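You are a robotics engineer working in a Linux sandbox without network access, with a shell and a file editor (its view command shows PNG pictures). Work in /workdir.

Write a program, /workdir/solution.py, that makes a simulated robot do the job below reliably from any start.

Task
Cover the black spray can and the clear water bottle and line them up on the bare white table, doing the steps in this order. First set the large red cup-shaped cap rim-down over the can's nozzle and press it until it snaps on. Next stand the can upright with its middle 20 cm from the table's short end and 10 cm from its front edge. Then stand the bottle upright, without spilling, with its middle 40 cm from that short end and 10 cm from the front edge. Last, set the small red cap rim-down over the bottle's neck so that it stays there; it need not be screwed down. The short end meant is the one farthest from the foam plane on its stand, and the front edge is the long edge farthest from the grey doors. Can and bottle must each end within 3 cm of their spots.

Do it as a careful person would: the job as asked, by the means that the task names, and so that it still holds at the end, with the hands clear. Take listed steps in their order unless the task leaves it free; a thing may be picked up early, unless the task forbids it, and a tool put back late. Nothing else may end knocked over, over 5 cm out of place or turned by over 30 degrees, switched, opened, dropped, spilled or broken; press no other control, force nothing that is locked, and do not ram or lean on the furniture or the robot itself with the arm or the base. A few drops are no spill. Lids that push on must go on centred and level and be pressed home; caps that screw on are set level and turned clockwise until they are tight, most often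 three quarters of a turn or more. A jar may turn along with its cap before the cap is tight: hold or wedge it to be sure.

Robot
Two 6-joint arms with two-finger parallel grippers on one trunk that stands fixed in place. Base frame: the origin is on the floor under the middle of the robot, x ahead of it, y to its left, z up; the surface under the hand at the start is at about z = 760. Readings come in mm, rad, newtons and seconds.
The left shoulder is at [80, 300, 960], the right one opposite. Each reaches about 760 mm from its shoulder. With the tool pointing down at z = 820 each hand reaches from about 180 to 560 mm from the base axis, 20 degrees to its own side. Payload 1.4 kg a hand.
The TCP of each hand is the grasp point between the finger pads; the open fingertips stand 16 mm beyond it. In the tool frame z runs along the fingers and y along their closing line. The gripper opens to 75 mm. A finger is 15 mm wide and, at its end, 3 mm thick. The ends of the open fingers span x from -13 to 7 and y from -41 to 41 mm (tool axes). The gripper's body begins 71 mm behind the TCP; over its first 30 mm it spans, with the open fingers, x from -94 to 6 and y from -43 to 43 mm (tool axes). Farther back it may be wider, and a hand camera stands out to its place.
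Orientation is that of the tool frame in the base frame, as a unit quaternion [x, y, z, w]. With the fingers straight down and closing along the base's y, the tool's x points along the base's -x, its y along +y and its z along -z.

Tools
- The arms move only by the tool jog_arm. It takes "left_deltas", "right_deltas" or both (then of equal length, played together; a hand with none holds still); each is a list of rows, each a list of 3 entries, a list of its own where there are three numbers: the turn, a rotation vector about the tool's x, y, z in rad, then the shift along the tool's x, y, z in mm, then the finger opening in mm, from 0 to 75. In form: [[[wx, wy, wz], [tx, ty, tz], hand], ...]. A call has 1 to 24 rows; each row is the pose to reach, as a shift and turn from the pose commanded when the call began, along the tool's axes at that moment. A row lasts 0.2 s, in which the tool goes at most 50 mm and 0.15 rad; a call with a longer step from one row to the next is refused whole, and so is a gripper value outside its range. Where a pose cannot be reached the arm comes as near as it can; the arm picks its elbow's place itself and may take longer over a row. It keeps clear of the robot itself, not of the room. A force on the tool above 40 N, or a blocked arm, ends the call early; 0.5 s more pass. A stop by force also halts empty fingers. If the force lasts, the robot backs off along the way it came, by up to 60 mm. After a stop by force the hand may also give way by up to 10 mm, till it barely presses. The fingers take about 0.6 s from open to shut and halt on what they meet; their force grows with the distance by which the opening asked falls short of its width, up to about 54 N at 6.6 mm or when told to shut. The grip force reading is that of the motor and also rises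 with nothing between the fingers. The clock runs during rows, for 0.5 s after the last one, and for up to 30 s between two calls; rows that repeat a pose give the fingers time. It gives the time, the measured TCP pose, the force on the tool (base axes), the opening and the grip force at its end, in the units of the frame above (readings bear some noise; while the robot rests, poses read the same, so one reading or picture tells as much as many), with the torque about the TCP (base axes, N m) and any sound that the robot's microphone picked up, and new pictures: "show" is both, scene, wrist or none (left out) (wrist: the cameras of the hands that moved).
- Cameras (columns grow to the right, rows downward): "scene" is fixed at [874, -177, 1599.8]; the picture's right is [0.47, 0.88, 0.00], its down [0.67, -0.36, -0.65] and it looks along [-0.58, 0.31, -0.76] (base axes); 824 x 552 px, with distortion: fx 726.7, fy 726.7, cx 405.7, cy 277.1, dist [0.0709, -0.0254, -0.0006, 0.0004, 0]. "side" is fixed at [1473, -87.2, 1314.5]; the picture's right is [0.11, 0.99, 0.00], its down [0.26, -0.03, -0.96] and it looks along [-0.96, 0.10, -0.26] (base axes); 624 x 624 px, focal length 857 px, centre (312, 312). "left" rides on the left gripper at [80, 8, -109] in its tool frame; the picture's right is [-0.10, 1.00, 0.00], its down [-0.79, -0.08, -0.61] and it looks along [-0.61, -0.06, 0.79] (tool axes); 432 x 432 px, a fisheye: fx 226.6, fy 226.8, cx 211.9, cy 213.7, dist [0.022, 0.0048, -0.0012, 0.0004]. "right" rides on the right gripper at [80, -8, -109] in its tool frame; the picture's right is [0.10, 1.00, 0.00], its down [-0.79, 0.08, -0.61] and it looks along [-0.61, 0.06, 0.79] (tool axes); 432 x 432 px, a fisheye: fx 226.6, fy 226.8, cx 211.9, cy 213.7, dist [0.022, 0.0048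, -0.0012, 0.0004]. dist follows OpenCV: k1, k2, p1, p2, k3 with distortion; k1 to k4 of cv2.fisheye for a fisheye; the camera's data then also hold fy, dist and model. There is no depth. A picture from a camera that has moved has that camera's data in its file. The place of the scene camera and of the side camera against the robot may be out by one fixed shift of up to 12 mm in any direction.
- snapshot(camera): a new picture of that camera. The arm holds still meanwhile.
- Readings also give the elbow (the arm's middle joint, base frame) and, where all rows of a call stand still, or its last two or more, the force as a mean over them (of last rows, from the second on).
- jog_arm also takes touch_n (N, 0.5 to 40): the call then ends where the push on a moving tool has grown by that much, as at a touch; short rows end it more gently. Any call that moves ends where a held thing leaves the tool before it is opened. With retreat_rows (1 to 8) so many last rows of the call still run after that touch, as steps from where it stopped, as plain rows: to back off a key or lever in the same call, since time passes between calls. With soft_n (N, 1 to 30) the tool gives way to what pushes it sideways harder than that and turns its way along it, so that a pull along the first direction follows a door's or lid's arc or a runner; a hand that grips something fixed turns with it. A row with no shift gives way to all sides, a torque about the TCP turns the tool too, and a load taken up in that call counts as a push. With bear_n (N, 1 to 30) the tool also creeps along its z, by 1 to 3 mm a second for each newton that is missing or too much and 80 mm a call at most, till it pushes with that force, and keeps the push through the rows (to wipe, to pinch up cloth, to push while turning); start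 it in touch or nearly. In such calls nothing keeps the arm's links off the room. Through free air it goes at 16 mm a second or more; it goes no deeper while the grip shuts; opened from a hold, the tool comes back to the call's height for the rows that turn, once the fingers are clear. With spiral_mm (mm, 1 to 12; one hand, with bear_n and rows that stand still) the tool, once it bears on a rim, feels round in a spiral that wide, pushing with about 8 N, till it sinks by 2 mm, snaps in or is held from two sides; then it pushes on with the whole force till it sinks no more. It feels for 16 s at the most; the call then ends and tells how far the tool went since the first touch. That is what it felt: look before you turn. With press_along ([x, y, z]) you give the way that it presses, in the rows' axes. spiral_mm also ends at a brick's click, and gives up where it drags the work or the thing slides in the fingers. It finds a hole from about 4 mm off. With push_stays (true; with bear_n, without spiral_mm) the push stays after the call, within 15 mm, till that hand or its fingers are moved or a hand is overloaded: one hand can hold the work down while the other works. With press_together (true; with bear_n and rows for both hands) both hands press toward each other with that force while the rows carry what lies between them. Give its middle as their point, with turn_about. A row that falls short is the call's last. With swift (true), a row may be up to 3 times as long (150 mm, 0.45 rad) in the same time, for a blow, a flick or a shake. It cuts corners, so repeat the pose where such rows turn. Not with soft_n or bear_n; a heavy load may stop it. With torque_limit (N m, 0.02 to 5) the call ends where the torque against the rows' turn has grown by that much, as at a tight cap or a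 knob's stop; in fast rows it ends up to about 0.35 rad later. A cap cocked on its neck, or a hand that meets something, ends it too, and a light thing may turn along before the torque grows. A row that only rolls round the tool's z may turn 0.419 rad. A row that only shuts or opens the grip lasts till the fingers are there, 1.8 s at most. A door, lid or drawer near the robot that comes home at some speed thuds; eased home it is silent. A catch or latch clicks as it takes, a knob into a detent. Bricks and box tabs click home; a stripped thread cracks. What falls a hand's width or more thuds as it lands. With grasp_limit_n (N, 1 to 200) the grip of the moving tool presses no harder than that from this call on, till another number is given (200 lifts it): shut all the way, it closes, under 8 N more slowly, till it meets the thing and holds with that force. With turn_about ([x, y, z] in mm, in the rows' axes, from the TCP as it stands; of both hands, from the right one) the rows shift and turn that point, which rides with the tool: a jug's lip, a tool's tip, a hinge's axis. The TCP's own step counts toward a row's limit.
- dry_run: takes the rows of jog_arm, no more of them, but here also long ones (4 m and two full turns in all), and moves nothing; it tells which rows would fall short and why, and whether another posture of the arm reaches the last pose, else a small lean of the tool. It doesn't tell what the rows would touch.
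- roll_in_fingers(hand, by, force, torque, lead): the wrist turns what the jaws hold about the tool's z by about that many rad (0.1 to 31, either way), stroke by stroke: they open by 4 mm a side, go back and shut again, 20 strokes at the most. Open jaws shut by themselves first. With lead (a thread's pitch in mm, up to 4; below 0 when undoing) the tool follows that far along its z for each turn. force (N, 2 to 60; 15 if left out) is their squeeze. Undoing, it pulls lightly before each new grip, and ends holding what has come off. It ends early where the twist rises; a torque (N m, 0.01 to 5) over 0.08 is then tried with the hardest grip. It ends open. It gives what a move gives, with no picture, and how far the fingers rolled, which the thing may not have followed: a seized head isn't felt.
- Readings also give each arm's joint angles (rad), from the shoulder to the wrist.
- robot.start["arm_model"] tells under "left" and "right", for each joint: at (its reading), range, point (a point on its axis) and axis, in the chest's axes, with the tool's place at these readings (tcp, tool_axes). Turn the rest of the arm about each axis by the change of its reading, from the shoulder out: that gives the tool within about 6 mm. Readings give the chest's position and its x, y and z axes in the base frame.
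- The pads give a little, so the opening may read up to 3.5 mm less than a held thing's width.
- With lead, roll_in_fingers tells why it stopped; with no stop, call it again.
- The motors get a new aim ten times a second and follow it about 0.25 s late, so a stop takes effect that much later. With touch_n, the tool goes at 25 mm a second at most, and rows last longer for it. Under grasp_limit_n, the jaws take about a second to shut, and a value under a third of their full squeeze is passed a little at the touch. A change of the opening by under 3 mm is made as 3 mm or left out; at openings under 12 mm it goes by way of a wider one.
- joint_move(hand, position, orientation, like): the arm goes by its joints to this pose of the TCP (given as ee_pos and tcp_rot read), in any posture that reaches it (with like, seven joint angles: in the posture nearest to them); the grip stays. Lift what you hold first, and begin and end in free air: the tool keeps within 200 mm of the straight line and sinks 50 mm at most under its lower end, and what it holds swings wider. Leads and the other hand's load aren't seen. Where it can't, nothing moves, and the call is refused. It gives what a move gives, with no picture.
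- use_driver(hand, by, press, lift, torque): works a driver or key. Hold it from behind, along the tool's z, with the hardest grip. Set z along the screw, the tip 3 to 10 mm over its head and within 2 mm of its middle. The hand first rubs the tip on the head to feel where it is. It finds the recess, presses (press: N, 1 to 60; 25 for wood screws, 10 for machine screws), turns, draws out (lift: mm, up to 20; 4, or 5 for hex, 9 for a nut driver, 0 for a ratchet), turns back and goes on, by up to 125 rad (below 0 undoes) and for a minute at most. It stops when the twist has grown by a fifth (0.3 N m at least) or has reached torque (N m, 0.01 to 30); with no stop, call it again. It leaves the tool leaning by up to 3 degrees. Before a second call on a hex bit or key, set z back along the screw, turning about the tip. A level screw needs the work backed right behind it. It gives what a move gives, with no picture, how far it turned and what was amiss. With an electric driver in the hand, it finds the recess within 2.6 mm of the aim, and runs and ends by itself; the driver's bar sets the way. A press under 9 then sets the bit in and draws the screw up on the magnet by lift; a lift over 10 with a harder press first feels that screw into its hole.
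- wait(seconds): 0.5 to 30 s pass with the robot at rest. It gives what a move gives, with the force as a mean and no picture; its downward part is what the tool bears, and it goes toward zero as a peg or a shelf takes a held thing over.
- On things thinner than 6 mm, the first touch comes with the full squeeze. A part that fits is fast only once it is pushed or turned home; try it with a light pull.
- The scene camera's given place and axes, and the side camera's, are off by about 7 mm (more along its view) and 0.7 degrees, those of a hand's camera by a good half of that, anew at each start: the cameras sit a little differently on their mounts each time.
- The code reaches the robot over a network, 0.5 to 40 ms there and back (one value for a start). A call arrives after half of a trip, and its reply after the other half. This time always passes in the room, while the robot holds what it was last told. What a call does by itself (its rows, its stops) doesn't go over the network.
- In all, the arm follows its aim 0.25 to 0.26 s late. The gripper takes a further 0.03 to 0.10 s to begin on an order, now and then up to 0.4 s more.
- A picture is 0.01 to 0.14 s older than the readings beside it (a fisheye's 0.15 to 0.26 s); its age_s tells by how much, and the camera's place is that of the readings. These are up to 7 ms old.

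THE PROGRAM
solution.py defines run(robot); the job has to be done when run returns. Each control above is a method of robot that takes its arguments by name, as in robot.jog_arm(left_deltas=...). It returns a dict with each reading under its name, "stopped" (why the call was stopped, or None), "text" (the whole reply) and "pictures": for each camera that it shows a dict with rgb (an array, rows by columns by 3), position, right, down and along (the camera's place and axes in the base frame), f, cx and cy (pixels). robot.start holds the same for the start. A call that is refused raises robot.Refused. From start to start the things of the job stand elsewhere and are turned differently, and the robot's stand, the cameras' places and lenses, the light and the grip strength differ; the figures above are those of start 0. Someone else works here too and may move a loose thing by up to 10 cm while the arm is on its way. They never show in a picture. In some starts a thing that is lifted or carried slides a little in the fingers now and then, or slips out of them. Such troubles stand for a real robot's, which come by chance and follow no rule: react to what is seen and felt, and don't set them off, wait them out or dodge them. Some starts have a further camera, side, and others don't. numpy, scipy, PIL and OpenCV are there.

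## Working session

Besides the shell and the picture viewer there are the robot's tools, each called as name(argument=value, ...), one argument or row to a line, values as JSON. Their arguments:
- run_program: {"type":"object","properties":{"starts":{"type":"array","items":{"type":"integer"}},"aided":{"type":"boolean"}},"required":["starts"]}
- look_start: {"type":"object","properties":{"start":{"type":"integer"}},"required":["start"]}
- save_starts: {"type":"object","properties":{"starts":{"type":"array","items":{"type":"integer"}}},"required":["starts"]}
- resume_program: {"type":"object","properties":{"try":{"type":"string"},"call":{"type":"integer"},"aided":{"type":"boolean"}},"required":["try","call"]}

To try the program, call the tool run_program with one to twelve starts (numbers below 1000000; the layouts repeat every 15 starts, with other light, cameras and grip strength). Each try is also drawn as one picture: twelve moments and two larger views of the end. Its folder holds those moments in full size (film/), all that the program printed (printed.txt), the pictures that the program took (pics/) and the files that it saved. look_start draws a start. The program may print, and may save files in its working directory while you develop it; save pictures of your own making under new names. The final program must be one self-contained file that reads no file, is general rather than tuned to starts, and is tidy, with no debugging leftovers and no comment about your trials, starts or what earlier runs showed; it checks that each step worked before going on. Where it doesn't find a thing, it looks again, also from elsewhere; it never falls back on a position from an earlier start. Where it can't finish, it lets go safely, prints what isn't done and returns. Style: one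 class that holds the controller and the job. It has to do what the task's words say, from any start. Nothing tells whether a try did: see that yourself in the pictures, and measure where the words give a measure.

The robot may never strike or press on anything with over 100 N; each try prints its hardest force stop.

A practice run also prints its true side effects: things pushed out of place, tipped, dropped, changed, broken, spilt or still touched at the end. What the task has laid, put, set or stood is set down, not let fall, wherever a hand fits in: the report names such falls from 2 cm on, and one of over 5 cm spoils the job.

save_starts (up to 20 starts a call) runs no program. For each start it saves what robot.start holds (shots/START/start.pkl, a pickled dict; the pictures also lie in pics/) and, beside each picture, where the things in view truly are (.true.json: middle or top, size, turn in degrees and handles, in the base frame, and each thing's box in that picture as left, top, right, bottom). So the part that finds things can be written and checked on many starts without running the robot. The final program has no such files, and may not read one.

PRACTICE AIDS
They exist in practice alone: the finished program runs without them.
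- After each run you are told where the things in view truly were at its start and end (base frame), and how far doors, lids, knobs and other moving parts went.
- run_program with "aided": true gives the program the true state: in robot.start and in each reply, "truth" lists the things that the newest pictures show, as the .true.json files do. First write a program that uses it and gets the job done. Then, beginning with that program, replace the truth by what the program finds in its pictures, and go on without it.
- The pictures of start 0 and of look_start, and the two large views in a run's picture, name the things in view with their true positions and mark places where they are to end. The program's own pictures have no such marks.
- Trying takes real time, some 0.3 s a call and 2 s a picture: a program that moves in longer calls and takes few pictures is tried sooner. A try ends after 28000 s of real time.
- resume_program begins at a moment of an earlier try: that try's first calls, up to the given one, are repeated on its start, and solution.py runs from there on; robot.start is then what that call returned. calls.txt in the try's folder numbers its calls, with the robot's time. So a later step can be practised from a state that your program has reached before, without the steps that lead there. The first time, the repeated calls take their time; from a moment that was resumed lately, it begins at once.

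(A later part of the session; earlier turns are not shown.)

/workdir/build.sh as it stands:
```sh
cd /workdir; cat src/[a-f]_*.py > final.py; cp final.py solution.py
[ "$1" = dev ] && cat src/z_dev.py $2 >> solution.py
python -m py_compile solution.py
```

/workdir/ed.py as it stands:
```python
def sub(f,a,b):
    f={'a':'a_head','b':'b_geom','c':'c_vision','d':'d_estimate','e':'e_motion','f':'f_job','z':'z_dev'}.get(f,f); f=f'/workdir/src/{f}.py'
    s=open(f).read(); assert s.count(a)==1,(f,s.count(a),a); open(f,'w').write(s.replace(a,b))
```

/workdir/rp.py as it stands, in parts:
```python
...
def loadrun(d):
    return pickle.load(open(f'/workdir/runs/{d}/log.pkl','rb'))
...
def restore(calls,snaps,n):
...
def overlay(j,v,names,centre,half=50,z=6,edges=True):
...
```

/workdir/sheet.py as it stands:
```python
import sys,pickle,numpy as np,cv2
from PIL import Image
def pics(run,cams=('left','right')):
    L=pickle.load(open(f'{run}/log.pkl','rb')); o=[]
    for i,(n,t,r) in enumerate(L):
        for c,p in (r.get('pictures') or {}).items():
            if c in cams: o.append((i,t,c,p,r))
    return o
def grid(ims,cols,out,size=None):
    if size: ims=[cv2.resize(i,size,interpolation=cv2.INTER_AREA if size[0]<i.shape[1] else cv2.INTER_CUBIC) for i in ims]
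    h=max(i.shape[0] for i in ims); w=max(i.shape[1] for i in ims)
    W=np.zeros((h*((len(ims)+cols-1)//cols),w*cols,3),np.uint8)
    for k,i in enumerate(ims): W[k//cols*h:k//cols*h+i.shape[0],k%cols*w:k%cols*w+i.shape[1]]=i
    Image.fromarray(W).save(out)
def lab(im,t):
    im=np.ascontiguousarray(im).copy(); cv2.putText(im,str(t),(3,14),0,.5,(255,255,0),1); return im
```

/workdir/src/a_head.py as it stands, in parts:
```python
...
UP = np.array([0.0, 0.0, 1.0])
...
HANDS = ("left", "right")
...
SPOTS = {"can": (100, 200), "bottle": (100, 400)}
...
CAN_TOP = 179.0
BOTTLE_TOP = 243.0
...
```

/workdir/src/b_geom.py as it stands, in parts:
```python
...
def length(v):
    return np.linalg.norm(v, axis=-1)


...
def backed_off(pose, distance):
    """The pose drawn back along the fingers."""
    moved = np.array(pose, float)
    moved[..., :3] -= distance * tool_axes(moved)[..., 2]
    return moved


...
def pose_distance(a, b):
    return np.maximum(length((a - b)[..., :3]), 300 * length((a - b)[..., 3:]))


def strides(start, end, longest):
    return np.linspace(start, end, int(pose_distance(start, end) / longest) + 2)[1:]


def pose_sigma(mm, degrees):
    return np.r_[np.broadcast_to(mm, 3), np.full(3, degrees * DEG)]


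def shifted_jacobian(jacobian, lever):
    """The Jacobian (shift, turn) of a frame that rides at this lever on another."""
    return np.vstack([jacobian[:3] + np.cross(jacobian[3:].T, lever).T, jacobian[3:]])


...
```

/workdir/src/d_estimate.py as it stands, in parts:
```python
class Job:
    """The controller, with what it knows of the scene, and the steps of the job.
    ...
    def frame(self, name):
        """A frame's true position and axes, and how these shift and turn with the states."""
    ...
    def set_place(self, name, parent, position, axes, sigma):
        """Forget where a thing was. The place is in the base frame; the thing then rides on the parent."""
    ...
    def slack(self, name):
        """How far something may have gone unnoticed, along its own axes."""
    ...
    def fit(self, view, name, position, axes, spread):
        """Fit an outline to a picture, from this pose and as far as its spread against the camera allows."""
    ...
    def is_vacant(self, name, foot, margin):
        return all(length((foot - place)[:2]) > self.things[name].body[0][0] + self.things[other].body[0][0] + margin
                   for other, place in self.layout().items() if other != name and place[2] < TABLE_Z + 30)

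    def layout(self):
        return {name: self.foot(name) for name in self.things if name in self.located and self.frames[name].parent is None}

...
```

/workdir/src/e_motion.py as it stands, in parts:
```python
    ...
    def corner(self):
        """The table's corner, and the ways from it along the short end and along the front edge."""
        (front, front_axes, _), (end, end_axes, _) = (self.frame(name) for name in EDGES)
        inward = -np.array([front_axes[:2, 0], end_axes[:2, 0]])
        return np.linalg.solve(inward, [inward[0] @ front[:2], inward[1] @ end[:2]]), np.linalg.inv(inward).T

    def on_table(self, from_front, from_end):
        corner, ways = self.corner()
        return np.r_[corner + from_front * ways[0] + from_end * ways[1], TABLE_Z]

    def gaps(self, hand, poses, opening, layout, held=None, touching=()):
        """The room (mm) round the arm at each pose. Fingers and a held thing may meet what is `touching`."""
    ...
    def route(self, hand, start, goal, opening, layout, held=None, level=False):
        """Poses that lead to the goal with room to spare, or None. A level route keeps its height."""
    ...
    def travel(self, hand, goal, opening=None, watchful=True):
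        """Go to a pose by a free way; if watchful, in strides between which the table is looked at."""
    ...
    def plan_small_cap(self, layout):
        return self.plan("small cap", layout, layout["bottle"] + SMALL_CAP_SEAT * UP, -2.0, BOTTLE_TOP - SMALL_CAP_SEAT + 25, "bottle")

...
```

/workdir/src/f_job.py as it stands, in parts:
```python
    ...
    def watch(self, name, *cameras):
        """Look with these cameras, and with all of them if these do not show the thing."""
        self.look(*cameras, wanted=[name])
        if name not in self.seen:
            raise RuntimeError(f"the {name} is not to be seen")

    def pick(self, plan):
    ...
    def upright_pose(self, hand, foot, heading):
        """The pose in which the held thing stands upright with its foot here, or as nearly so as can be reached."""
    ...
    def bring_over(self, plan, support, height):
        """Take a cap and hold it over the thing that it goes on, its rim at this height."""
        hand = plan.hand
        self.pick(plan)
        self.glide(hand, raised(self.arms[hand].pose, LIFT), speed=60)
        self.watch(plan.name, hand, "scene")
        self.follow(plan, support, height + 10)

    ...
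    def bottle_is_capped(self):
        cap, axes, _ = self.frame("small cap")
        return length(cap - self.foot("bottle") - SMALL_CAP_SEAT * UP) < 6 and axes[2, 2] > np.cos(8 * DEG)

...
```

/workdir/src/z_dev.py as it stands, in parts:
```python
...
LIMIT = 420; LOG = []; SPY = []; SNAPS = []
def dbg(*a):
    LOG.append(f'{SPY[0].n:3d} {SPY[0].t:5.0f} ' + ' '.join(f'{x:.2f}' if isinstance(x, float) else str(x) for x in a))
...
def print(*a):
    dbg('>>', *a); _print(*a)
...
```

```bash
cd /workdir && cat > /tmp/e2.py <<'EOF'
from ed import sub
sub('d', '''    def check_places(self, places, *cameras, tolerance=15):
        """Look whether these things still stand at these places."""
        gone = self.look(*cameras)
        for name, foot in places.items():
            if name in gone or length((self.foot(name) - foot)[:2]) > tolerance:
                raise RuntimeError(f"the {name} has moved")
''', '''    def watch(self, name, *cameras):
        """Look with these cameras, and with all of them if these do not show the thing."""
        self.look(*cameras, wanted=[name])
        if name not in self.seen:
            raise RuntimeError(f"the {name} is not to be seen")

    def check_places(self, places, tolerance=15, gone=()):
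        """Make sure that these things were last seen at these places."""
        for name, foot in places.items():
            if name in gone or length((self.foot(name) - foot)[:2]) > tolerance:
                raise RuntimeError(f"the {name} has moved")
''')
sub('e', '''self.check_places(layout, hand, "scene")''', '''self.check_places(layout, gone=self.look(hand, "scene"))''')
sub('f', '''    def watch(self, name, *cameras):
        """Look with these cameras, and with all of them if these do not show the thing."""
        self.look(*cameras, wanted=[name])
        if name not in self.seen:
            raise RuntimeError(f"the {name} is not to be seen")

''', '')
sub('f', '''            self.watch(name, hand)
            pose[:2] = plan.pick[:2] + (self.foot(name) - plan.start)[:2]
            way = np.linspace(self.arms[hand].pose, backed_off(pose, distance), 4)
            if length(pose - plan.pick) > 15 or self.gaps(hand, way, thing.opening, self.layout(), None, (name,)).min() < 2:
                raise RuntimeError(f"the {name} or its neighbour has moved")
''', '''            self.watch(name, hand)
            self.check_places({name: plan.start})
            pose[:2] = plan.pick[:2] + (self.foot(name) - plan.start)[:2]
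            way = np.linspace(self.arms[hand].pose, backed_off(pose, distance), 4)
            if self.gaps(hand, way, thing.opening, self.layout(), None, (name,)).min() < 2:
                raise RuntimeError(f"the way to the {name} is not free")
''')
sub('f', '''        self.follow(plan, support, height + 10)

    def follow(self, plan, support, height):
        hand = plan.hand
        for _ in range(3):
            foot = self.foot(support)
            if length((foot - plan.goal)[:2]) > 15:
                raise RuntimeError(f"the {support} has moved")
            self.travel(hand, self.upright_pose(hand, foot + height * UP, plan.put[3]))
            self.watch(support, hand)
            if length(self.foot(support) - foot) < 8:
                return
''', '''        self.check_places({support: plan.goal})
        self.travel(hand, self.upright_pose(hand, self.foot(support) + height * UP, plan.put[3]))
        self.watch(support, hand)
        self.check_places({support: plan.goal})
''')
sub('f', 'self.bring_over(plan, "can", CAN_TOP + 12)', 'self.bring_over(plan, "can", CAN_TOP + 22)')
sub('f', 'self.bring_over(plan, "bottle", BOTTLE_TOP + 12)', 'self.bring_over(plan, "bottle", BOTTLE_TOP + 22)')
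sub('f', '''            if length(self.foot("can") - foot) > 8:
                raise RuntimeError("the can has moved")
''', '''            self.check_places({"can": foot}, 8)
''')
sub('f', '''            if length((self.foot("bottle") - plan.goal)[:2]) > 15:
                raise RuntimeError("the bottle has moved")
''', '''            self.check_places({"bottle": plan.goal})
''')
sub('f', '''            for pose in np.linspace(start, via, int(pose_distance(start, via) / thing.stride) + 2)[1:]:
''', '''            for pose in strides(start, via, thing.stride):
''')
sub('f', '''            via = start + (route[0] - start) / np.ceil(pose_distance(route[0], start) / 150)
            for pose in strides(start, via, thing.stride):
''', '''            for pose in strides(start, strides(start, route[0], 150)[0], thing.stride):
''')
sub('e', '''        """The bottle on its spot must leave room to take the small cap."""
        goal = self.on_table(*SPOTS["bottle"])
        then = Bag(cost=0) if self.bottle_is_capped() else self.plan_small_cap({**layout, "bottle": goal})
''', '''        """The bottle is carried by its bare neck, and on its spot it must leave room to take the small cap."""
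        goal = self.on_table(*SPOTS["bottle"])
        then = None if self.bottle_is_capped() else self.plan_small_cap({**layout, "bottle": goal})
''')
EOF
python /tmp/e2.py
cat > exp_mv.py <<'EOF'

# dev experiment: no side camera; a thing is believed elsewhere until the hand comes near (as if it had been moved then)
MV = Bag(masked=None, rng=None, events=0, done=set(), hand=None)
_track = Job.track
def track(self, view, name):
    return None if name == MV.masked else _track(self, view, name)
Job.track = track
_look = Job.look
def look(self, *cameras, wanted=(), survey=False):
    if MV.masked:
        d = min(length(self.foot(h) - self.foot(MV.masked) - self.things[MV.masked].grip[1] * UP) for h in HANDS if h == MV.hand)
        if MV.masked in wanted or d < MV.trigger or SPY[0].n > MV.deadline:
            dbg('EVENT shows', MV.masked, 'dist', float(d)); MV.masked = None
    return _look(self, *cameras, wanted=wanted, survey=survey)
Job.look = look
_tew = Job.take_easiest_way
def tew(self, planner, action, movable):
    key = planner.__name__
    target = dict(plan_big_cap=['big cap', 'can', 'can'], plan_can=['can'], plan_bottle=['bottle'], plan_small_cap=['small cap', 'bottle'])[key]
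    if key not in MV.done and MV.events < 2 and MV.rng.random() < 0.55:
        name = target[MV.rng.integers(len(target))]
        true = self.foot(name)
        for _ in range(30):
            a, r = MV.rng.uniform(0, 6.28), MV.rng.uniform(30, 100) if name != 'bottle' or key == 'plan_bottle' else 17
            fake = true + r * np.array([np.cos(a), np.sin(a), 0])
            if self.is_vacant(name, fake, 15) and fake[0] > self.corner()[0][0] + 45 and fake[1] < self.corner()[0][1] - 45 and planner({**self.layout(), name: fake}):
                self.set_place(name, None, fake, np.eye(3), pose_sigma((2, 2, 0.3), 0.05))
                plan = planner(self.layout())
                MV.masked, MV.trigger, MV.deadline, MV.hand = name, MV.rng.uniform(120, 260), SPY[0].n + 70, plan.hand
                MV.events += 1; MV.done.add(key)
                print('EVENT', name, 'believed', fake - true, 'off; trigger', round(MV.trigger))
                return action(plan)
    MV.done.add(key)
    return _tew(self, planner, action, movable)
Job.take_easiest_way = tew
_run = run
def run(robot):
    global LIMIT; LIMIT = 700
    MV.rng = np.random.default_rng(int(robot.start['pictures']['scene']['rgb'].astype(int).sum()))
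    robot.start['pictures'].pop('side', None)
    _run(robot)
EOF
sh build.sh dev exp_mv.py && echo ok
```

```text
ok
```

run_program(
  starts=[120,121,122,123,124,125,126,127,128,129,130,131],
)

```text
start 120: the program ran to its end; ended at 39 s after 49 calls; force stops 0; side effects: spray paint/cap is still touched; picture: runs/020_start120/film.png
truly, at the start (base frame, mm): spray can middle [506.0, 103.0, 849.0], turned 165.0 degrees; work table top [825.0, -513.0, 760.0], turned -90.0 degrees; water bottle middle [610.0, 18.0, 881.0], turned 0.0 degrees; lid middle [420.0, -61.0, 771.0], turned -90.0 degrees; lid middle [460.0, 329.0, 786.0], turned -90.0 degrees; glue spreader middle [560.0, -71.0, 762.0], turned -94.0 degrees; tablet leg middle [636.0, -489.0, 806.0], turned to -0.1 degrees (shut -45.0, open 0.0); tablet middle [636.0, -528.0, 826.0], turned 0.0 degrees
truly, at the end (base frame, mm): spray can middle [506.0, 103.0, 849.0], turned 165.0 degrees; work table top [825.0, -513.0, 760.0], turned -90.0 degrees; water bottle middle [610.0, 18.0, 881.0], turned 0.0 degrees; lid middle [420.0, -61.0, 771.0], turned -90.0 degrees; lid middle [540.0, 88.0, 989.0], turned -104.0 degrees; glue spreader middle [560.0, -71.0, 762.0], turned -94.0 degrees
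truly, parts that move: tablet leg turns from -45 (shut) to 0 (open) degrees: -0.1 at the start, -0.1 to -0.1 on the way, -0.1 at the end
EVENT can believed [ 34.4 -16.2   0. ] off; trigger 134
Starting this step again: the can has moved
Starting this step again: the left arm cannot reach
Starting this step again: the left arm cannot reach
Starting this step again: the left arm cannot reach
Starting this step again: the left arm cannot reach
Starting this step again: the left arm cannot reach
Starting this step again: the left arm cannot reach
Starting this step again: the left arm cannot reach
Starting this step again: the left arm cannot reach
Starting this step again: the left arm cannot reach
Starting this step again: the left arm cannot reach
Starting this step again: the left arm cannot reach
Starting this step again: the left arm cannot reach
Starting this step again: the left arm cannot reach
Starting this step again: the left arm cannot reach
Starting this step again: the left arm cannot reach
Starting this step again: the left arm cannot reach
Not done: press the big cap onto the can; stand the can on its spot; stand the bottle on its spot; set the small cap on the bottle

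start 121: the program ran to its end; ended at 396 s after 420 calls; force stops 0; side effects: none; picture: runs/020_start121/film.png
truly, at the start (base frame, mm): spray can middle [518.0, -170.0, 849.0], turned 10.0 degrees; water bottle middle [658.0, -241.0, 881.0], turned -101.0 degrees; lid middle [470.0, -368.0, 771.0], turned -90.0 degrees; glue spreader middle [610.0, -378.0, 762.0], turned -94.0 degrees; lid middle [510.0, 22.0, 786.0], turned -90.0 degrees; tablet wake button middle [589.0, -584.0, 830.0], slid to -0.0 (shut 0.0, open 2.0); tablet leg middle [686.0, -539.0, 806.0], turned to -0.1 degrees (shut -45.0, open 0.0); tablet middle [686.0, -578.0, 826.0], turned 0.0 degrees
truly, at the end (base frame, mm): spray can middle [411.0, 149.0, 849.0], turned 46.0 degrees; work table top [875.0, -563.0, 760.0], turned -90.0 degrees; water bottle middle [407.0, -52.0, 881.0], turned -71.0 degrees; lid middle [407.0, -52.0, 998.0], turned -44.0 degrees; lid middle [411.0, 149.0, 933.0], turned -83.0 degrees
truly, parts that move: tablet wake button slides from 0 (shut) to 2 (open) mm: -0 at the start, -0 to -0 on the way, -0 at the end; tablet leg turns from -45 (shut) to 0 (open) degrees: -0.1 at the start, -0.1 to -0.1 on the way, -0.1 at the end
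Starting this step again: the bottle has moved
EVENT bottle believed [45.2 25.1  0. ] off; trigger 212
Starting this step again: the bottle has moved
EVENT bottle believed [ -6.7 -15.6   0. ] off; trigger 165
Starting this step again: the bottle has moved
Done.

start 122: the program ran to its end; ended at 220 s after 247 calls; force stops 0; side effects: none; picture: runs/020_start122/film.png
truly, at the start (base frame, mm): spray can middle [558.0, 204.0, 849.0], turned 106.0 degrees; work table top [925.0, -563.0, 760.0], turned -90.0 degrees; water bottle middle [405.0, -93.0, 881.0], turned -138.0 degrees; lid middle [383.0, -190.0, 771.0], turned -90.0 degrees; lid middle [423.0, 200.0, 786.0], turned -90.0 degrees; glue spreader middle [523.0, -200.0, 762.0], turned -94.0 degrees; tablet leg middle [736.0, -539.0, 806.0], turned to -0.1 degrees (shut -45.0, open 0.0); tablet middle [736.0, -578.0, 826.0], turned 0.0 degrees
truly, at the end (base frame, mm): spray can middle [461.0, 151.0, 849.0], turned 97.0 degrees; work table top [925.0, -563.0, 760.0], turned -90.0 degrees; water bottle middle [462.0, -49.0, 881.0], turned -136.0 degrees; lid middle [462.0, -49.0, 998.0], turned -92.0 degrees; lid middle [461.0, 151.0, 933.0], turned -109.0 degrees; glue spreader middle [523.0, -200.0, 762.0], turned -94.0 degrees
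truly, parts that move: tablet leg turns from -45 (shut) to 0 (open) degrees: -0.1 at the start, -0.1 to -0.1 on the way, -0.1 at the end
EVENT bottle believed [ 44.2 -34.2   0. ] off; trigger 130
Starting this step again: the bottle has moved
Done.

start 123: the program ran to its end; ended at 284 s after 319 calls; force stops 0; side effects: none; picture: runs/020_start123/film.png
truly, at the start (base frame, mm): spray can middle [556.0, 62.0, 849.0], turned 106.0 degrees; work table top [725.0, -613.0, 760.0], turned -90.0 degrees; water bottle middle [615.0, -159.0, 881.0], turned 52.0 degrees; lid middle [397.0, -240.0, 771.0], turned -90.0 degrees; lid middle [437.0, 150.0, 786.0], turned -90.0 degrees; glue spreader middle [537.0, -250.0, 762.0], turned -94.0 degrees; tablet leg middle [536.0, -589.0, 806.0], turned to -0.1 degrees (shut -45.0, open 0.0); tablet middle [536.0, -628.0, 826.0], turned 0.0 degrees
truly, at the end (base frame, mm): spray can middle [257.0, 102.0, 849.0], turned 71.0 degrees; work table top [725.0, -613.0, 760.0], turned -90.0 degrees; water bottle middle [255.0, -99.0, 881.0], turned 99.0 degrees; lid middle [255.0, -99.0, 998.0], turned -69.0 degrees; lid middle [257.0, 102.0, 933.0], turned -113.0 degrees; glue spreader middle [537.0, -250.0, 762.0], turned -94.0 degrees
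truly, parts that move: tablet leg turns from -45 (shut) to 0 (open) degrees: -0.1 at the start, -0.1 to -0.1 on the way, -0.1 at the end; tablet wake button slides from 0 (shut) to 2 (open) mm: -0 at the start, -0 to -0 on the way, -0 at the end
EVENT can believed [ -1.6 -52.8   0. ] off; trigger 169
Starting this step again: the can has moved
EVENT small cap believed [-10.9 -33.3   0. ] off; trigger 218
Starting this step again: the small cap has moved
Done.

start 124: the program ran to its end; ended at 355 s after 386 calls; force stops 0; side effects: none; picture: runs/020_start124/film.png
truly, at the start (base frame, mm): spray can middle [650.0, 66.0, 849.0], turned -85.0 degrees; work table top [825.0, -563.0, 760.0], turned -90.0 degrees; water bottle middle [710.0, -66.0, 881.0], turned 129.0 degrees; lid middle [596.0, -190.0, 771.0], turned -90.0 degrees; lid middle [636.0, 200.0, 786.0], turned -90.0 degrees; tablet leg middle [636.0, -539.0, 806.0], turned to -0.1 degrees (shut -45.0, open 0.0); tablet middle [636.0, -578.0, 826.0], turned 0.0 degrees; glue spreader middle [736.0, -200.0, 762.0], turned -94.0 degrees
truly, at the end (base frame, mm): spray can middle [357.0, 153.0, 849.0], turned -104.0 degrees; work table top [825.0, -563.0, 760.0], turned -90.0 degrees; water bottle middle [358.0, -51.0, 881.0], turned 164.0 degrees; lid middle [358.0, -51.0, 998.0], turned -61.0 degrees; lid middle [357.0, 153.0, 933.0], turned -106.0 degrees
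truly, parts that move: tablet leg turns from -45 (shut) to 0 (open) degrees: -0.1 at the start, -0.1 to -0.1 on the way, -0.1 at the end; tablet wake button slides from 0 (shut) to 2 (open) mm: -0 at the start, -0 to -0 on the way, -0 at the end
EVENT can believed [ 66.5 -48.4   0. ] off; trigger 248
Starting this step again: the can has moved
EVENT small cap believed [88.5 -5.5  0. ] off; trigger 232
Starting this step again: the small cap has moved
Starting this step again: the bottle has moved
Done.

start 125: the program ran to its end; ended at 326 s after 341 calls; force stops 0; side effects: none; picture: runs/020_start125/film.png
truly, at the start (base frame, mm): spray can middle [670.0, 121.0, 849.0], turned -137.0 degrees; work table top [825.0, -513.0, 760.0], turned -90.0 degrees; water bottle middle [693.0, 5.0, 881.0], turned 93.0 degrees; lid middle [549.0, -140.0, 771.0], turned -90.0 degrees; lid middle [589.0, 250.0, 786.0], turned -90.0 degrees; tablet leg middle [636.0, -489.0, 806.0], turned to -0.1 degrees (shut -45.0, open 0.0); tablet middle [636.0, -528.0, 826.0], turned 0.0 degrees; glue spreader middle [689.0, -150.0, 762.0], turned -94.0 degrees
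truly, at the end (base frame, mm): spray can middle [359.0, 201.0, 849.0], turned -168.0 degrees; work table top [825.0, -513.0, 760.0], turned -90.0 degrees; water bottle middle [357.0, -5.0, 881.0], turned 98.0 degrees; lid middle [357.0, -5.0, 998.0], turned -63.0 degrees; lid middle [359.0, 201.0, 933.0], turned -98.0 degrees
truly, parts that move: tablet leg turns from -45 (shut) to 0 (open) degrees: -0.1 at the start, -0.1 to -0.1 on the way, -0.1 at the end; tablet wake button slides from 0 (shut) to 2 (open) mm: -0 at the start, -0 to -0 on the way, -0 at the end
EVENT can believed [-16.   63.1   0. ] off; trigger 259
Starting this step again: the can has moved
EVENT bottle believed [45.6 31.3  0. ] off; trigger 125
Starting this step again: the bottle has moved
Done.

start 126: the program ran to its end; ended at 219 s after 256 calls; force stops 0; side effects: none; picture: runs/020_start126/film.png
truly, at the start (base frame, mm): spray can middle [356.0, 67.0, 849.0], turned -164.0 degrees; water bottle middle [611.0, -111.0, 881.0], turned -36.0 degrees; lid middle [416.0, -240.0, 771.0], turned -90.0 degrees; lid middle [456.0, 150.0, 786.0], turned -90.0 degrees; glue spreader middle [556.0, -250.0, 762.0], turned -94.0 degrees; tablet leg middle [686.0, -589.0, 806.0], turned to -0.1 degrees (shut -45.0, open 0.0); tablet middle [686.0, -628.0, 826.0], turned 0.0 degrees
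truly, at the end (base frame, mm): spray can middle [408.0, 103.0, 849.0], turned -156.0 degrees; work table top [875.0, -613.0, 760.0], turned -90.0 degrees; water bottle middle [411.0, -101.0, 881.0], turned -25.0 degrees; lid middle [411.0, -101.0, 998.0], turned -70.0 degrees; lid middle [408.0, 103.0, 933.0], turned -113.0 degrees; glue spreader middle [556.0, -250.0, 762.0], turned -94.0 degrees
truly, parts that move: tablet leg turns from -45 (shut) to 0 (open) degrees: -0.1 at the start, -0.1 to -0.1 on the way, -0.1 at the end; tablet wake button slides from 0 (shut) to 2 (open) mm: -0 at the start, -0 to -0 on the way, -0 at the end
EVENT can believed [ 3.8 48.2  0. ] off; trigger 249
Starting this step again: the can has moved
EVENT can believed [84.  -9.5  0. ] off; trigger 180
Starting this step again: the can has moved
Done.

start 127: the program ran to its end; ended at 271 s after 302 calls; force stops 0; side effects: none; picture: runs/020_start127/film.png
truly, at the start (base frame, mm): spray can middle [630.0, 148.0, 849.0], turned -40.0 degrees; work table top [825.0, -613.0, 760.0], turned -90.0 degrees; water bottle middle [439.0, -111.0, 881.0], turned -79.0 degrees; lid middle [420.0, -202.0, 771.0], turned -90.0 degrees; lid middle [460.0, 188.0, 786.0], turned -90.0 degrees; glue spreader middle [560.0, -212.0, 762.0], turned -94.0 degrees; tablet leg middle [636.0, -589.0, 806.0], turned to -0.1 degrees (shut -45.0, open 0.0); tablet middle [636.0, -628.0, 826.0], turned 0.0 degrees
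truly, at the end (base frame, mm): spray can middle [359.0, 105.0, 849.0], turned -74.0 degrees; work table top [825.0, -613.0, 760.0], turned -90.0 degrees; water bottle middle [362.0, -99.0, 881.0], turned -73.0 degrees; lid middle [362.0, -99.0, 998.0], turned -87.0 degrees; lid middle [359.0, 105.0, 933.0], turned -109.0 degrees; glue spreader middle [560.0, -212.0, 762.0], turned -94.0 degrees
truly, parts that move: tablet leg turns from -45 (shut) to 0 (open) degrees: -0.1 at the start, -0.1 to -0.1 on the way, -0.1 at the end
EVENT can believed [ 40.  -38.2   0. ] off; trigger 133
Starting this step again: the can has moved
EVENT bottle believed [-76.4   3.8   0. ] off; trigger 136
Starting this step again: the bottle has moved
Done.

start 128: the program ran to its end; ended at 378 s after 414 calls; force stops 0; side effects: none; picture: runs/020_start128/film.png
truly, at the start (base frame, mm): spray can middle [661.0, 142.0, 849.0], turned 138.0 degrees; work table top [875.0, -613.0, 760.0], turned -90.0 degrees; water bottle middle [683.0, -59.0, 881.0], turned -13.0 degrees; lid middle [470.0, -183.0, 771.0], turned -90.0 degrees; lid middle [510.0, 207.0, 786.0], turned -90.0 degrees; glue spreader middle [610.0, -193.0, 762.0], turned -94.0 degrees; tablet leg middle [686.0, -589.0, 806.0], turned to -0.1 degrees (shut -45.0, open 0.0); tablet middle [686.0, -628.0, 826.0], turned 0.0 degrees
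truly, at the end (base frame, mm): spray can middle [409.0, 104.0, 849.0], turned 124.0 degrees; work table top [875.0, -613.0, 760.0], turned -90.0 degrees; water bottle middle [406.0, -101.0, 881.0], turned -4.0 degrees; lid middle [406.0, -101.0, 998.0], turned -74.0 degrees; lid middle [409.0, 104.0, 933.0], turned -108.0 degrees; glue spreader middle [610.0, -193.0, 762.0], turned -94.0 degrees
truly, parts that move: tablet leg turns from -45 (shut) to 0 (open) degrees: -0.1 at the start, -0.1 to -0.1 on the way, -0.1 at the end; tablet wake button slides from 0 (shut) to 2 (open) mm: -0 at the start, -0 to -0 on the way, -0 at the end
Starting this step again: the bottle has moved
Starting this step again: the bottle has moved
EVENT bottle believed [ -5.2 -97.6   0. ] off; trigger 229
Starting this step again: the bottle has moved
EVENT small cap believed [ 23.5 -40.8   0. ] off; trigger 124
Starting this step again: the small cap has moved
Done.

start 129: the program ran to its end; ended at 244 s after 274 calls; force stops 0; side effects: none; picture: runs/020_start129/film.png
truly, at the start (base frame, mm): spray can middle [440.0, -88.0, 849.0], turned 2.0 degrees; water bottle middle [572.0, -221.0, 881.0], turned -44.0 degrees; lid middle [420.0, -312.0, 771.0], turned -90.0 degrees; glue spreader middle [560.0, -322.0, 762.0], turned -94.0 degrees; lid middle [460.0, 78.0, 786.0], turned -90.0 degrees; tablet leg middle [636.0, -589.0, 806.0], turned to -0.1 degrees (shut -45.0, open 0.0); tablet middle [636.0, -628.0, 826.0], turned 0.0 degrees
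truly, at the end (base frame, mm): spray can middle [359.0, 100.0, 849.0], turned 26.0 degrees; work table top [825.0, -613.0, 760.0], turned -90.0 degrees; water bottle middle [356.0, -100.0, 881.0], turned -18.0 degrees; lid middle [356.0, -100.0, 998.0], turned -53.0 degrees; lid middle [359.0, 100.0, 933.0], turned -80.0 degrees; glue spreader middle [560.0, -322.0, 762.0], turned -94.0 degrees
truly, parts that move: tablet leg turns from -45 (shut) to 0 (open) degrees: -0.1 at the start, -0.1 to -0.1 on the way, -0.1 at the end
EVENT can believed [ 50.8 -63.2   0. ] off; trigger 167
Starting this step again: the can has moved
EVENT bottle believed [-29.2 -44.5   0. ] off; trigger 167
Starting this step again: the bottle has moved
Done.

start 130: the program ran to its end; ended at 305 s after 323 calls; force stops 0; side effects: none; picture: runs/020_start130/film.png
truly, at the start (base frame, mm): spray can middle [662.0, 57.0, 849.0], turned 104.0 degrees; work table top [875.0, -613.0, 760.0], turned -90.0 degrees; water bottle middle [637.0, -40.0, 881.0], turned -91.0 degrees; lid middle [633.0, -240.0, 771.0], turned -90.0 degrees; lid middle [673.0, 150.0, 786.0], turned -90.0 degrees; glue spreader middle [773.0, -250.0, 762.0], turned -94.0 degrees; tablet leg middle [686.0, -589.0, 806.0], turned to -0.1 degrees (shut -45.0, open 0.0); tablet middle [686.0, -628.0, 826.0], turned 0.0 degrees
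truly, at the end (base frame, mm): spray can middle [410.0, 103.0, 849.0], turned 111.0 degrees; work table top [875.0, -613.0, 760.0], turned -90.0 degrees; water bottle middle [408.0, -102.0, 881.0], turned -85.0 degrees; lid middle [408.0, -102.0, 998.0], turned -69.0 degrees; lid middle [410.0, 103.0, 933.0], turned -151.0 degrees
truly, parts that move: tablet leg turns from -45 (shut) to 0 (open) degrees: -0.1 at the start, -0.1 to -0.1 on the way, -0.1 at the end; tablet wake button slides from 0 (shut) to 2 (open) mm: -0 at the start, -0 to -0 on the way, -0 at the end
EVENT small cap believed [25.1 19.   0. ] off; trigger 223
Starting this step again: the small cap has moved
Done.

start 131: the program ran to its end; ended at 325 s after 344 calls; force stops 0; side effects: none; picture: runs/020_start131/film.png
truly, at the start (base frame, mm): spray can middle [373.0, 253.0, 849.0], turned -96.0 degrees; work table top [825.0, -563.0, 760.0], turned -90.0 degrees; water bottle middle [493.0, 75.0, 881.0], turned 165.0 degrees; lid middle [420.0, -80.0, 771.0], turned -90.0 degrees; lid middle [460.0, 310.0, 786.0], turned -90.0 degrees; glue spreader middle [560.0, -90.0, 762.0], turned -94.0 degrees; tablet leg middle [636.0, -539.0, 806.0], turned to -0.1 degrees (shut -45.0, open 0.0); tablet middle [636.0, -578.0, 826.0], turned 0.0 degrees
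truly, at the end (base frame, mm): spray can middle [359.0, 153.0, 849.0], turned -102.0 degrees; work table top [825.0, -563.0, 760.0], turned -90.0 degrees; water bottle middle [360.0, -51.0, 881.0], turned 164.0 degrees; lid middle [360.0, -51.0, 998.0], turned -86.0 degrees; lid middle [359.0, 153.0, 933.0], turned -118.0 degrees; glue spreader middle [560.0, -90.0, 762.0], turned -94.0 degrees
truly, parts that move: tablet leg turns from -45 (shut) to 0 (open) degrees: -0.1 at the start, -0.1 to -0.1 on the way, -0.1 at the end; tablet wake button slides from 0 (shut) to 2 (open) mm: -0 at the start, -0 to -0 on the way, -0 at the end
EVENT big cap believed [ 55.3 -82.7   0. ] off; trigger 247
Starting this step again: the big cap has moved
EVENT small cap believed [50.  19.8  0. ] off; trigger 205
Starting this step again: the small cap has moved
Done.
```

```bash
cd /workdir && tail -45 runs/020_start120/log.txt | head -32 | cut -c1-170; for s in 121 124 128; do echo == $s; grep -B5 -A3 "bottle has moved" runs/020_start$s/log.txt | cut -c1-170; done
```

```text
  0     0   find front edge True [258.2 -79.9 760. ]
  0     0   find short end True [670.  399.4 759.9]
  7     8   look sc+le+ri big sma can bot
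  7     8 >> EVENT can believed [ 34.4 -16.2   0. ] off; trigger 134
  7     8 PICK big cap left [457. 329. 797.   4.   0.  30.] -> [538.  87. 944.  -9.   0.  30.] cost 3.90
 10    11   look le+sc big sma can? bot?
 11    11   look ri big sma can? bot
 14    13   look le+sc big sma can? bot?
 15    13   look ri big sma can? bot
 18    15   look le+sc big sma can? bot?
 19    15   look ri big sma can? bot
 20    15   look le big sma? can? bot?
 24    20   look le big sma? can? bot?
 26    22   look le big sma? can? bot?
 28    25 picked w 59.50 miss [2.1 1.1 0.6]
 31    27   look le+sc big<z8.0 t3.7> sma can? bot?
 32    27   look ri big<z8.1 t3.3> sma can? bot
 35    29   look le+sc big<z84.8 t8.0> sma can? bot?
 36    29   look ri big<z85.4 t2.1> sma can? bot
 39    32   look le+sc big<z157.1 t8.1> sma can? bot
 42    34   look le+sc big<z236.0 t9.1> sma can? bot
 45    36   look le+sc big<z218.1 t9.6> sma can? bot
 46    39 EVENT shows can dist 108.78
 48    39   look le+sc big?<z200.9 t9.5> sma can? bot
 49    39   look ri big<z201.9 t2.4> sma can? bot
 49    39   find can True [504.4 101.8 759.9]
 49    39 >> Starting this step again: the can has moved
 49    39 >> Starting this step again: the left arm cannot reach
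 49    39 >> Starting this step again: the left arm cannot reach
 49    39 >> Starting this step again: the left arm cannot reach
 49    39 >> Starting this step again: the left arm cannot reach
 49    39 >> Starting this step again: the left arm cannot reach
== 121
 39    38   look ri+sc big<z2.5 t7.4> sma can bot?
 42    40   look ri+sc big<z81.4 t7.1> sma can bot?
 45    42   look ri+sc big<z155.3 t6.9> sma can bot?
 46    42   look le big<z157.8 t1.9> sma can bot?
 46    42   find bottle False [ 659.8 -241.8  760.2]
 46    42 >> Starting this step again: the bottle has moved
 50    48   look ri+sc big<z116.3 t1.8> sma can bot?
 53    52   look ri+sc big<z29.1 t8.4> sma can bot?
 55    54   look ri big<z11.6 t0.4> sma? can? bot?
--
205   203   look ri+sc sma can bot?
206   205 EVENT shows bottle dist 154.35
208   205   look ri+sc sma can bot?
209   205   look le sma can bot?
209   205   find bottle True [ 658.3 -241.6  760.1]
209   205 >> Starting this step again: the bottle has moved
213   208   look sc+le+ri sma can bot?
213   208   find bottle False [ 658.3 -241.6  760.1]
217   212   look sc+le+ri sma can bot?
--
297   288   look ri+sc sma<z175.1 t1.9> can bot?
300   291   look ri+sc sma<z256.6 t1.4> can bot?
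303   293   look ri+sc sma<z338.8 t1.1> can bot?
304   295 EVENT shows bottle dist 118.46
306   295   look ri+sc sma<z299.1 t1.6> can bot
306   295 >> Starting this step again: the bottle has moved
310   300   look ri+sc sma<z242.6 t1.6> can bot
313   303   look ri+sc sma<z138.5 t1.4> can bot
316   306   look ri+sc sma<z31.0 t1.6> can bot
== 124
284   271 picked w 33.60 miss [ 0.5 -0.7 -0.3]
287   272   look ri+sc sma<z1.8 t3.5> can bot
290   274   look ri+sc sma<z90.6 t2.1> can bot?
291   274   look le sma<z90.6 t2.1> can bot?
291   274   find bottle False [357.4 -50.5 759.9]
291   274 >> Starting this step again: the bottle has moved
295   279   look ri+sc sma<z82.7 t1.1> can bot
298   282   look ri+sc sma<z28.9 t0.6> can bot
300   283   look ri sma<z11.8 t0.8> can? bot?
== 128
132   130   look sc+le+ri sma can bot
132   130 PICK can left [379.  -3. 938. -43.   0.  30.] -> [409. 101. 938. -30.   0.  30.] cost 1.09
135   132   look le+sc sma can bot?
136   132   look ri sma can bot?
136   132   find bottle False [683.5 -59.  760.5]
136   132 >> Starting this step again: the bottle has moved
140   135   look sc+le+ri sma can bot
140   135 PICK can left [379.  -3. 938. -43.   0.  30.] -> [409. 101. 938. -30.   0.  30.] cost 1.09
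143   137   look le+sc sma can bot?
144   137   look ri sma can bot?
144   137   find bottle False [683.6 -59.  760.5]
144   137 >> Starting this step again: the bottle has moved
148   139   look sc+le+ri sma can bot
148   139 PICK can left [379.  -3. 938. -43.   0.  30.] -> [409. 101. 938. -30.   0.  30.] cost 1.09
151   141   look le+sc sma can bot?
--
194   181   look ri+sc sma can bot?
195   183 EVENT shows bottle dist 177.90
197   183   look ri+sc sma can bot?
198   183   look le sma can bot?
198   183   find bottle True [681.7 -58.7 760. ]
198   183 >> Starting this step again: the bottle has moved
202   186   look sc+le+ri sma can bot
202   186 PICK small cap right [ 466. -185.  781.   16.    0.   30.] -> [ 467. -320.  781.   -3.    0.   30.] cost 0.36
205   192   look ri+sc sma can bot
```

```bash
cd /workdir && cat rp.py pv.py t_start.py; grep -c "find bottle False" runs/020_*/log.txt; grep -c "find .* False" runs/020_*/log.txt
```

```text
# replay helper
import sys,pickle,time
exec(open('/workdir/final.py').read())
from sheet import grid,lab
np.set_printoptions(precision=2,suppress=True,linewidth=190)
import __main__
def loadrun(d):
    return pickle.load(open(f'/workdir/runs/{d}/log.pkl','rb'))
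def truth(calls,n):
    T={}
    for name,k,r in calls[:n+1]:
        for t in r.get('truth') or []:
            m={'spray can':'can','water bottle':'bottle'}.get(t['name'],t['name'])
            if m=='lid': m='big cap' if t['size'][0]>50 else 'small cap'
            T[m]=t
    return T
def restore(calls,snaps,n):
    s=[s for s in snaps if s[0]<=n][-1]; j=Job.__new__(Job); vars(j).update(pickle.loads(s[2])); j.robot=None
    if j.things['can'].grip[1]>150: j.things['can']=CAPPED_CAN
    for k in j.things:
        if j.things[k] is not CAPPED_CAN: j.things[k]=THINGS[k]
    pics={}
    for name,k,r in calls[max(0,s[0]-len(s[1])+1):s[0]+1]: pics.update(r.get('pictures') or {})
    j.views=[make_view(k,p) for k,p in pics.items()]
    for v in j.views: j.aim_view(v); v.rgb=pics[v.name]['rgb']
    return j,s[0]
def overlay(j,v,names,centre,half=50,z=6,edges=True):
    c=project(v,centre[None])[0][0].round().astype(int); x0,y0=c-half
    im=cv2.warpAffine(v.rgb,np.array([[z,0,(-x0+.5)*z-.5],[0,z,(-y0+.5)*z-.5]],float),(2*half*z,2*half*z),flags=cv2.INTER_CUBIC)
    for n in names:
        m=j.outline(v,n,*j.frame(n)[:2])
        if m is None: continue
        off,f=find_edges(v,m,3)
        for p,o,ff,nn in zip(m.pixels,off,f,m.normals):
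            cv2.circle(im,tuple(((p-[x0,y0]+.5)*z).astype(int)),2,(0,255,0) if ff else (255,255,0),-1)
            if ff and edges: cv2.circle(im,tuple(((p+o*nn-[x0,y0]+.5)*z).astype(int)),1,(0,255,255),-1)
    return im
def commands(calls,hand):
    """yields (n, q_command, q_measured, reply)"""
    st=calls[0][2]; arm=arm_geometry(st['arm_model'][hand],np.array(st['chest position'])); cmd=None
    for n,(name,k,r) in enumerate(calls):
        if name=='joint_move' and k['hand']==hand: cmd=(np.array(k['position']),Rotation.from_quat(k['orientation']).as_matrix())
        elif name=='jog_arm' and hand+'_deltas' in k:
            w,t,_=k[hand+'_deltas'][-1]; cmd=(cmd[0]+cmd[1]@t,cmd[1]@rotation(w))
        else: continue
        yield n,inverse(arm,*cmd),inverse(arm,np.array(r[hand+'_ee_pos']),Rotation.from_quat(r[hand+'_tcp_rot']).as_matrix()),r
def spheres(j,v,hand,half=130,z=3,off=(-30,0,-70)):
    p,R,_=j.frame(hand); arm=j.arms[hand]; cs,rs=arm_spheres(arm,inverse(arm,p,R),arm.width)
    c=project(v,(p+R@off)[None])[0][0].round().astype(int); x0,y0=c-half
    im=cv2.warpAffine((255*(v.rgb/255.)**.6).astype(np.uint8),np.array([[z,0,(-x0+.5)*z-.5],[0,z,(-y0+.5)*z-.5]],float),(int(2*half*z),int(2*half*z)),flags=cv2.INTER_CUBIC)
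    mask=np.zeros(im.shape[:2],np.uint8)
    for ce,r in zip(cs,rs):
        d=ce-v.position; D=length(d); a=unit(np.cross(d,[.1,.2,1])); b=unit(np.cross(d,a)); t=np.linspace(0,6.28,30)[:,None]
        if D<r*1.2: continue
        ring=ce-d*r*r/D/D+r*np.sqrt(1-r*r/D/D)*(np.cos(t)*a+np.sin(t)*b)
        cv2.fillPoly(mask,[((project(v,ring)[0]-[x0,y0]+.5)*z).astype(np.int32)],255)
    cv2.drawContours(im,cv2.findContours(mask,cv2.RETR_LIST,cv2.CHAIN_APPROX_NONE)[0],-1,(0,255,0),1)
    for q in project(v,p+np.array(list(product((-94,6),(-43,43),(-71,-101))))@R.T)[0]: cv2.circle(im,tuple(((q-[x0,y0]+.5)*z).astype(int)),3,(255,0,255),-1)
    return im
# pv.py RUN n n n ...  -> v/a.png  (call numbers of my log; n:x0,y0,w crops)
import sys,pickle,cv2,numpy as np
calls,_=pickle.load(open(f'/workdir/runs/{sys.argv[1]}/log.pkl','rb'))
ims=[]
for a in sys.argv[2:]:
    n,*c=a.split(':')
    for cam,p in (calls[int(n)][2].get('pictures') or {}).items():
        im=p['rgb'][...,::-1]
        if c: x,y,w=map(int,c[0].split(',')); im=im[y:y+w,x:x+w]
        s=390/im.shape[0]; im=cv2.resize(im,None,fx=s,fy=s,interpolation=cv2.INTER_CUBIC if s>1 else cv2.INTER_AREA)[:390]
        cv2.putText(im,f'{n} {cam}',(5,20),0,.6,(0,255,255),2); ims.append(im)
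rows=[[]]
for im in ims:
    if sum(i.shape[1] for i in rows[-1])+im.shape[1]>1600: rows.append([])
    rows[-1].append(im)
rows=[np.hstack(r) for r in rows]; W=max(r.shape[1] for r in rows)
cv2.imwrite('/workdir/v/a.png',np.vstack([np.pad(r,((0,0),(0,W-r.shape[1]),(0,0))) for r in rows]))
import sys,time,pickle,json,glob
exec(''.join(open(f'/workdir/src/{n}.py').read() for n in('a_head','b_geom','c_vision','d_estimate')))
from geo import load
np.set_printoptions(precision=1,suppress=True,linewidth=190)
for s in map(int,sys.argv[1:]) if sys.argv[1:] else range(20):
    d,th=load(s); t=time.time(); j=Job(Bag(start=d)); j.search(j.study(d['pictures'],True))
    T={'big cap':th.get('big'),'small cap':th.get('small'),'can':th.get('spray can'),'bottle':th.get('water bottle')}
    o=[f"{n[:3]} "+(str(j.foot(n)[:2]-T[n]['centre'][:2]) if T[n] else '?') if n in j.located else n+' NONE' for n in T]
    c=np.array(th['work table']['top'][:2])+[-565,913] if 'work table' in th else np.array(th['tablet']['centre'][:2])+[-376,928]
    o+=[f"{n[:2]} {j.foot(n)[i]-c[i]:.1f}" if n in j.located else n+' NONE' for i,n in enumerate(EDGES)]
    print(s,*o,f'{time.time()-t:.1f}s',len(d['pictures']))
runs/020_start120/log.txt:0
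runs/020_start121/log.txt:7
runs/020_start122/log.txt:0
runs/020_start123/log.txt:0
runs/020_start124/log.txt:1
runs/020_start125/log.txt:0
runs/020_start126/log.txt:0
runs/020_start127/log.txt:0
runs/020_start128/log.txt:6
runs/020_start129/log.txt:0
runs/020_start130/log.txt:1
runs/020_start131/log.txt:1
runs/020_start120/log.txt:0
runs/020_start121/log.txt:7
runs/020_start122/log.txt:0
runs/020_start123/log.txt:0
runs/020_start124/log.txt:1
runs/020_start125/log.txt:0
runs/020_start126/log.txt:0
runs/020_start127/log.txt:0
runs/020_start128/log.txt:6
runs/020_start129/log.txt:0
runs/020_start130/log.txt:2
runs/020_start131/log.txt:1
```

```bash
cd /workdir && cat > t10.py <<'EOF'
from rp import *
ims=[]
for d,n in (('020_start121',213),('020_start128',135),('020_start124',290),('020_start120',10)):
    calls,snaps=loadrun(d); j,m=restore(calls,snaps,n)
    for v in j.views:
        p,R,J=j.frame('bottle'); rel=J-shifted_jacobian(v.jacobian,p-v.position); sl=np.kron(np.eye(2),R)*j.slack('bottle')
        f=j.fit(v,'bottle',p,R,rel@j.covariance@rel.T+sl@sl.T)
        print(d,m,v.name,f and (round(f.share,2),round(f.quality,2),round(f.vivid,2),f.hits))
        if f: ims.append(overlay(j,v,['bottle'],p+120*UP,half=65,z=3))
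while len(ims)%4: ims.append(ims[0]*0)
cv2.imwrite('v/a.png',np.vstack([np.hstack(ims[i:i+4]) for i in range(0,len(ims),4)])[...,::-1])
EOF
python t10.py
```

```text
020_start121 213 scene (np.float64(0.8), np.float64(0.5), np.float64(0.52), np.int64(37))
020_start121 213 left (np.float64(1.0), np.float64(0.35), np.float64(0.36), np.int64(21))
020_start121 213 right (np.float64(0.87), np.float64(0.44), np.float64(0.45), np.int64(28))
020_start128 135 left (np.float64(1.0), np.float64(0.35), np.float64(0.38), np.int64(27))
020_start128 135 scene (np.float64(0.77), np.float64(0.54), np.float64(0.57), np.int64(45))
020_start124 290 right None
020_start124 290 scene (np.float64(0.45), np.float64(0.49), np.float64(0.49), np.int64(17))
020_start120 10 left (np.float64(0.21), np.float64(0.67), np.float64(0.67), np.int64(8))
020_start120 10 scene (np.float64(1.0), np.float64(0.51), np.float64(0.47), np.int64(38))
```

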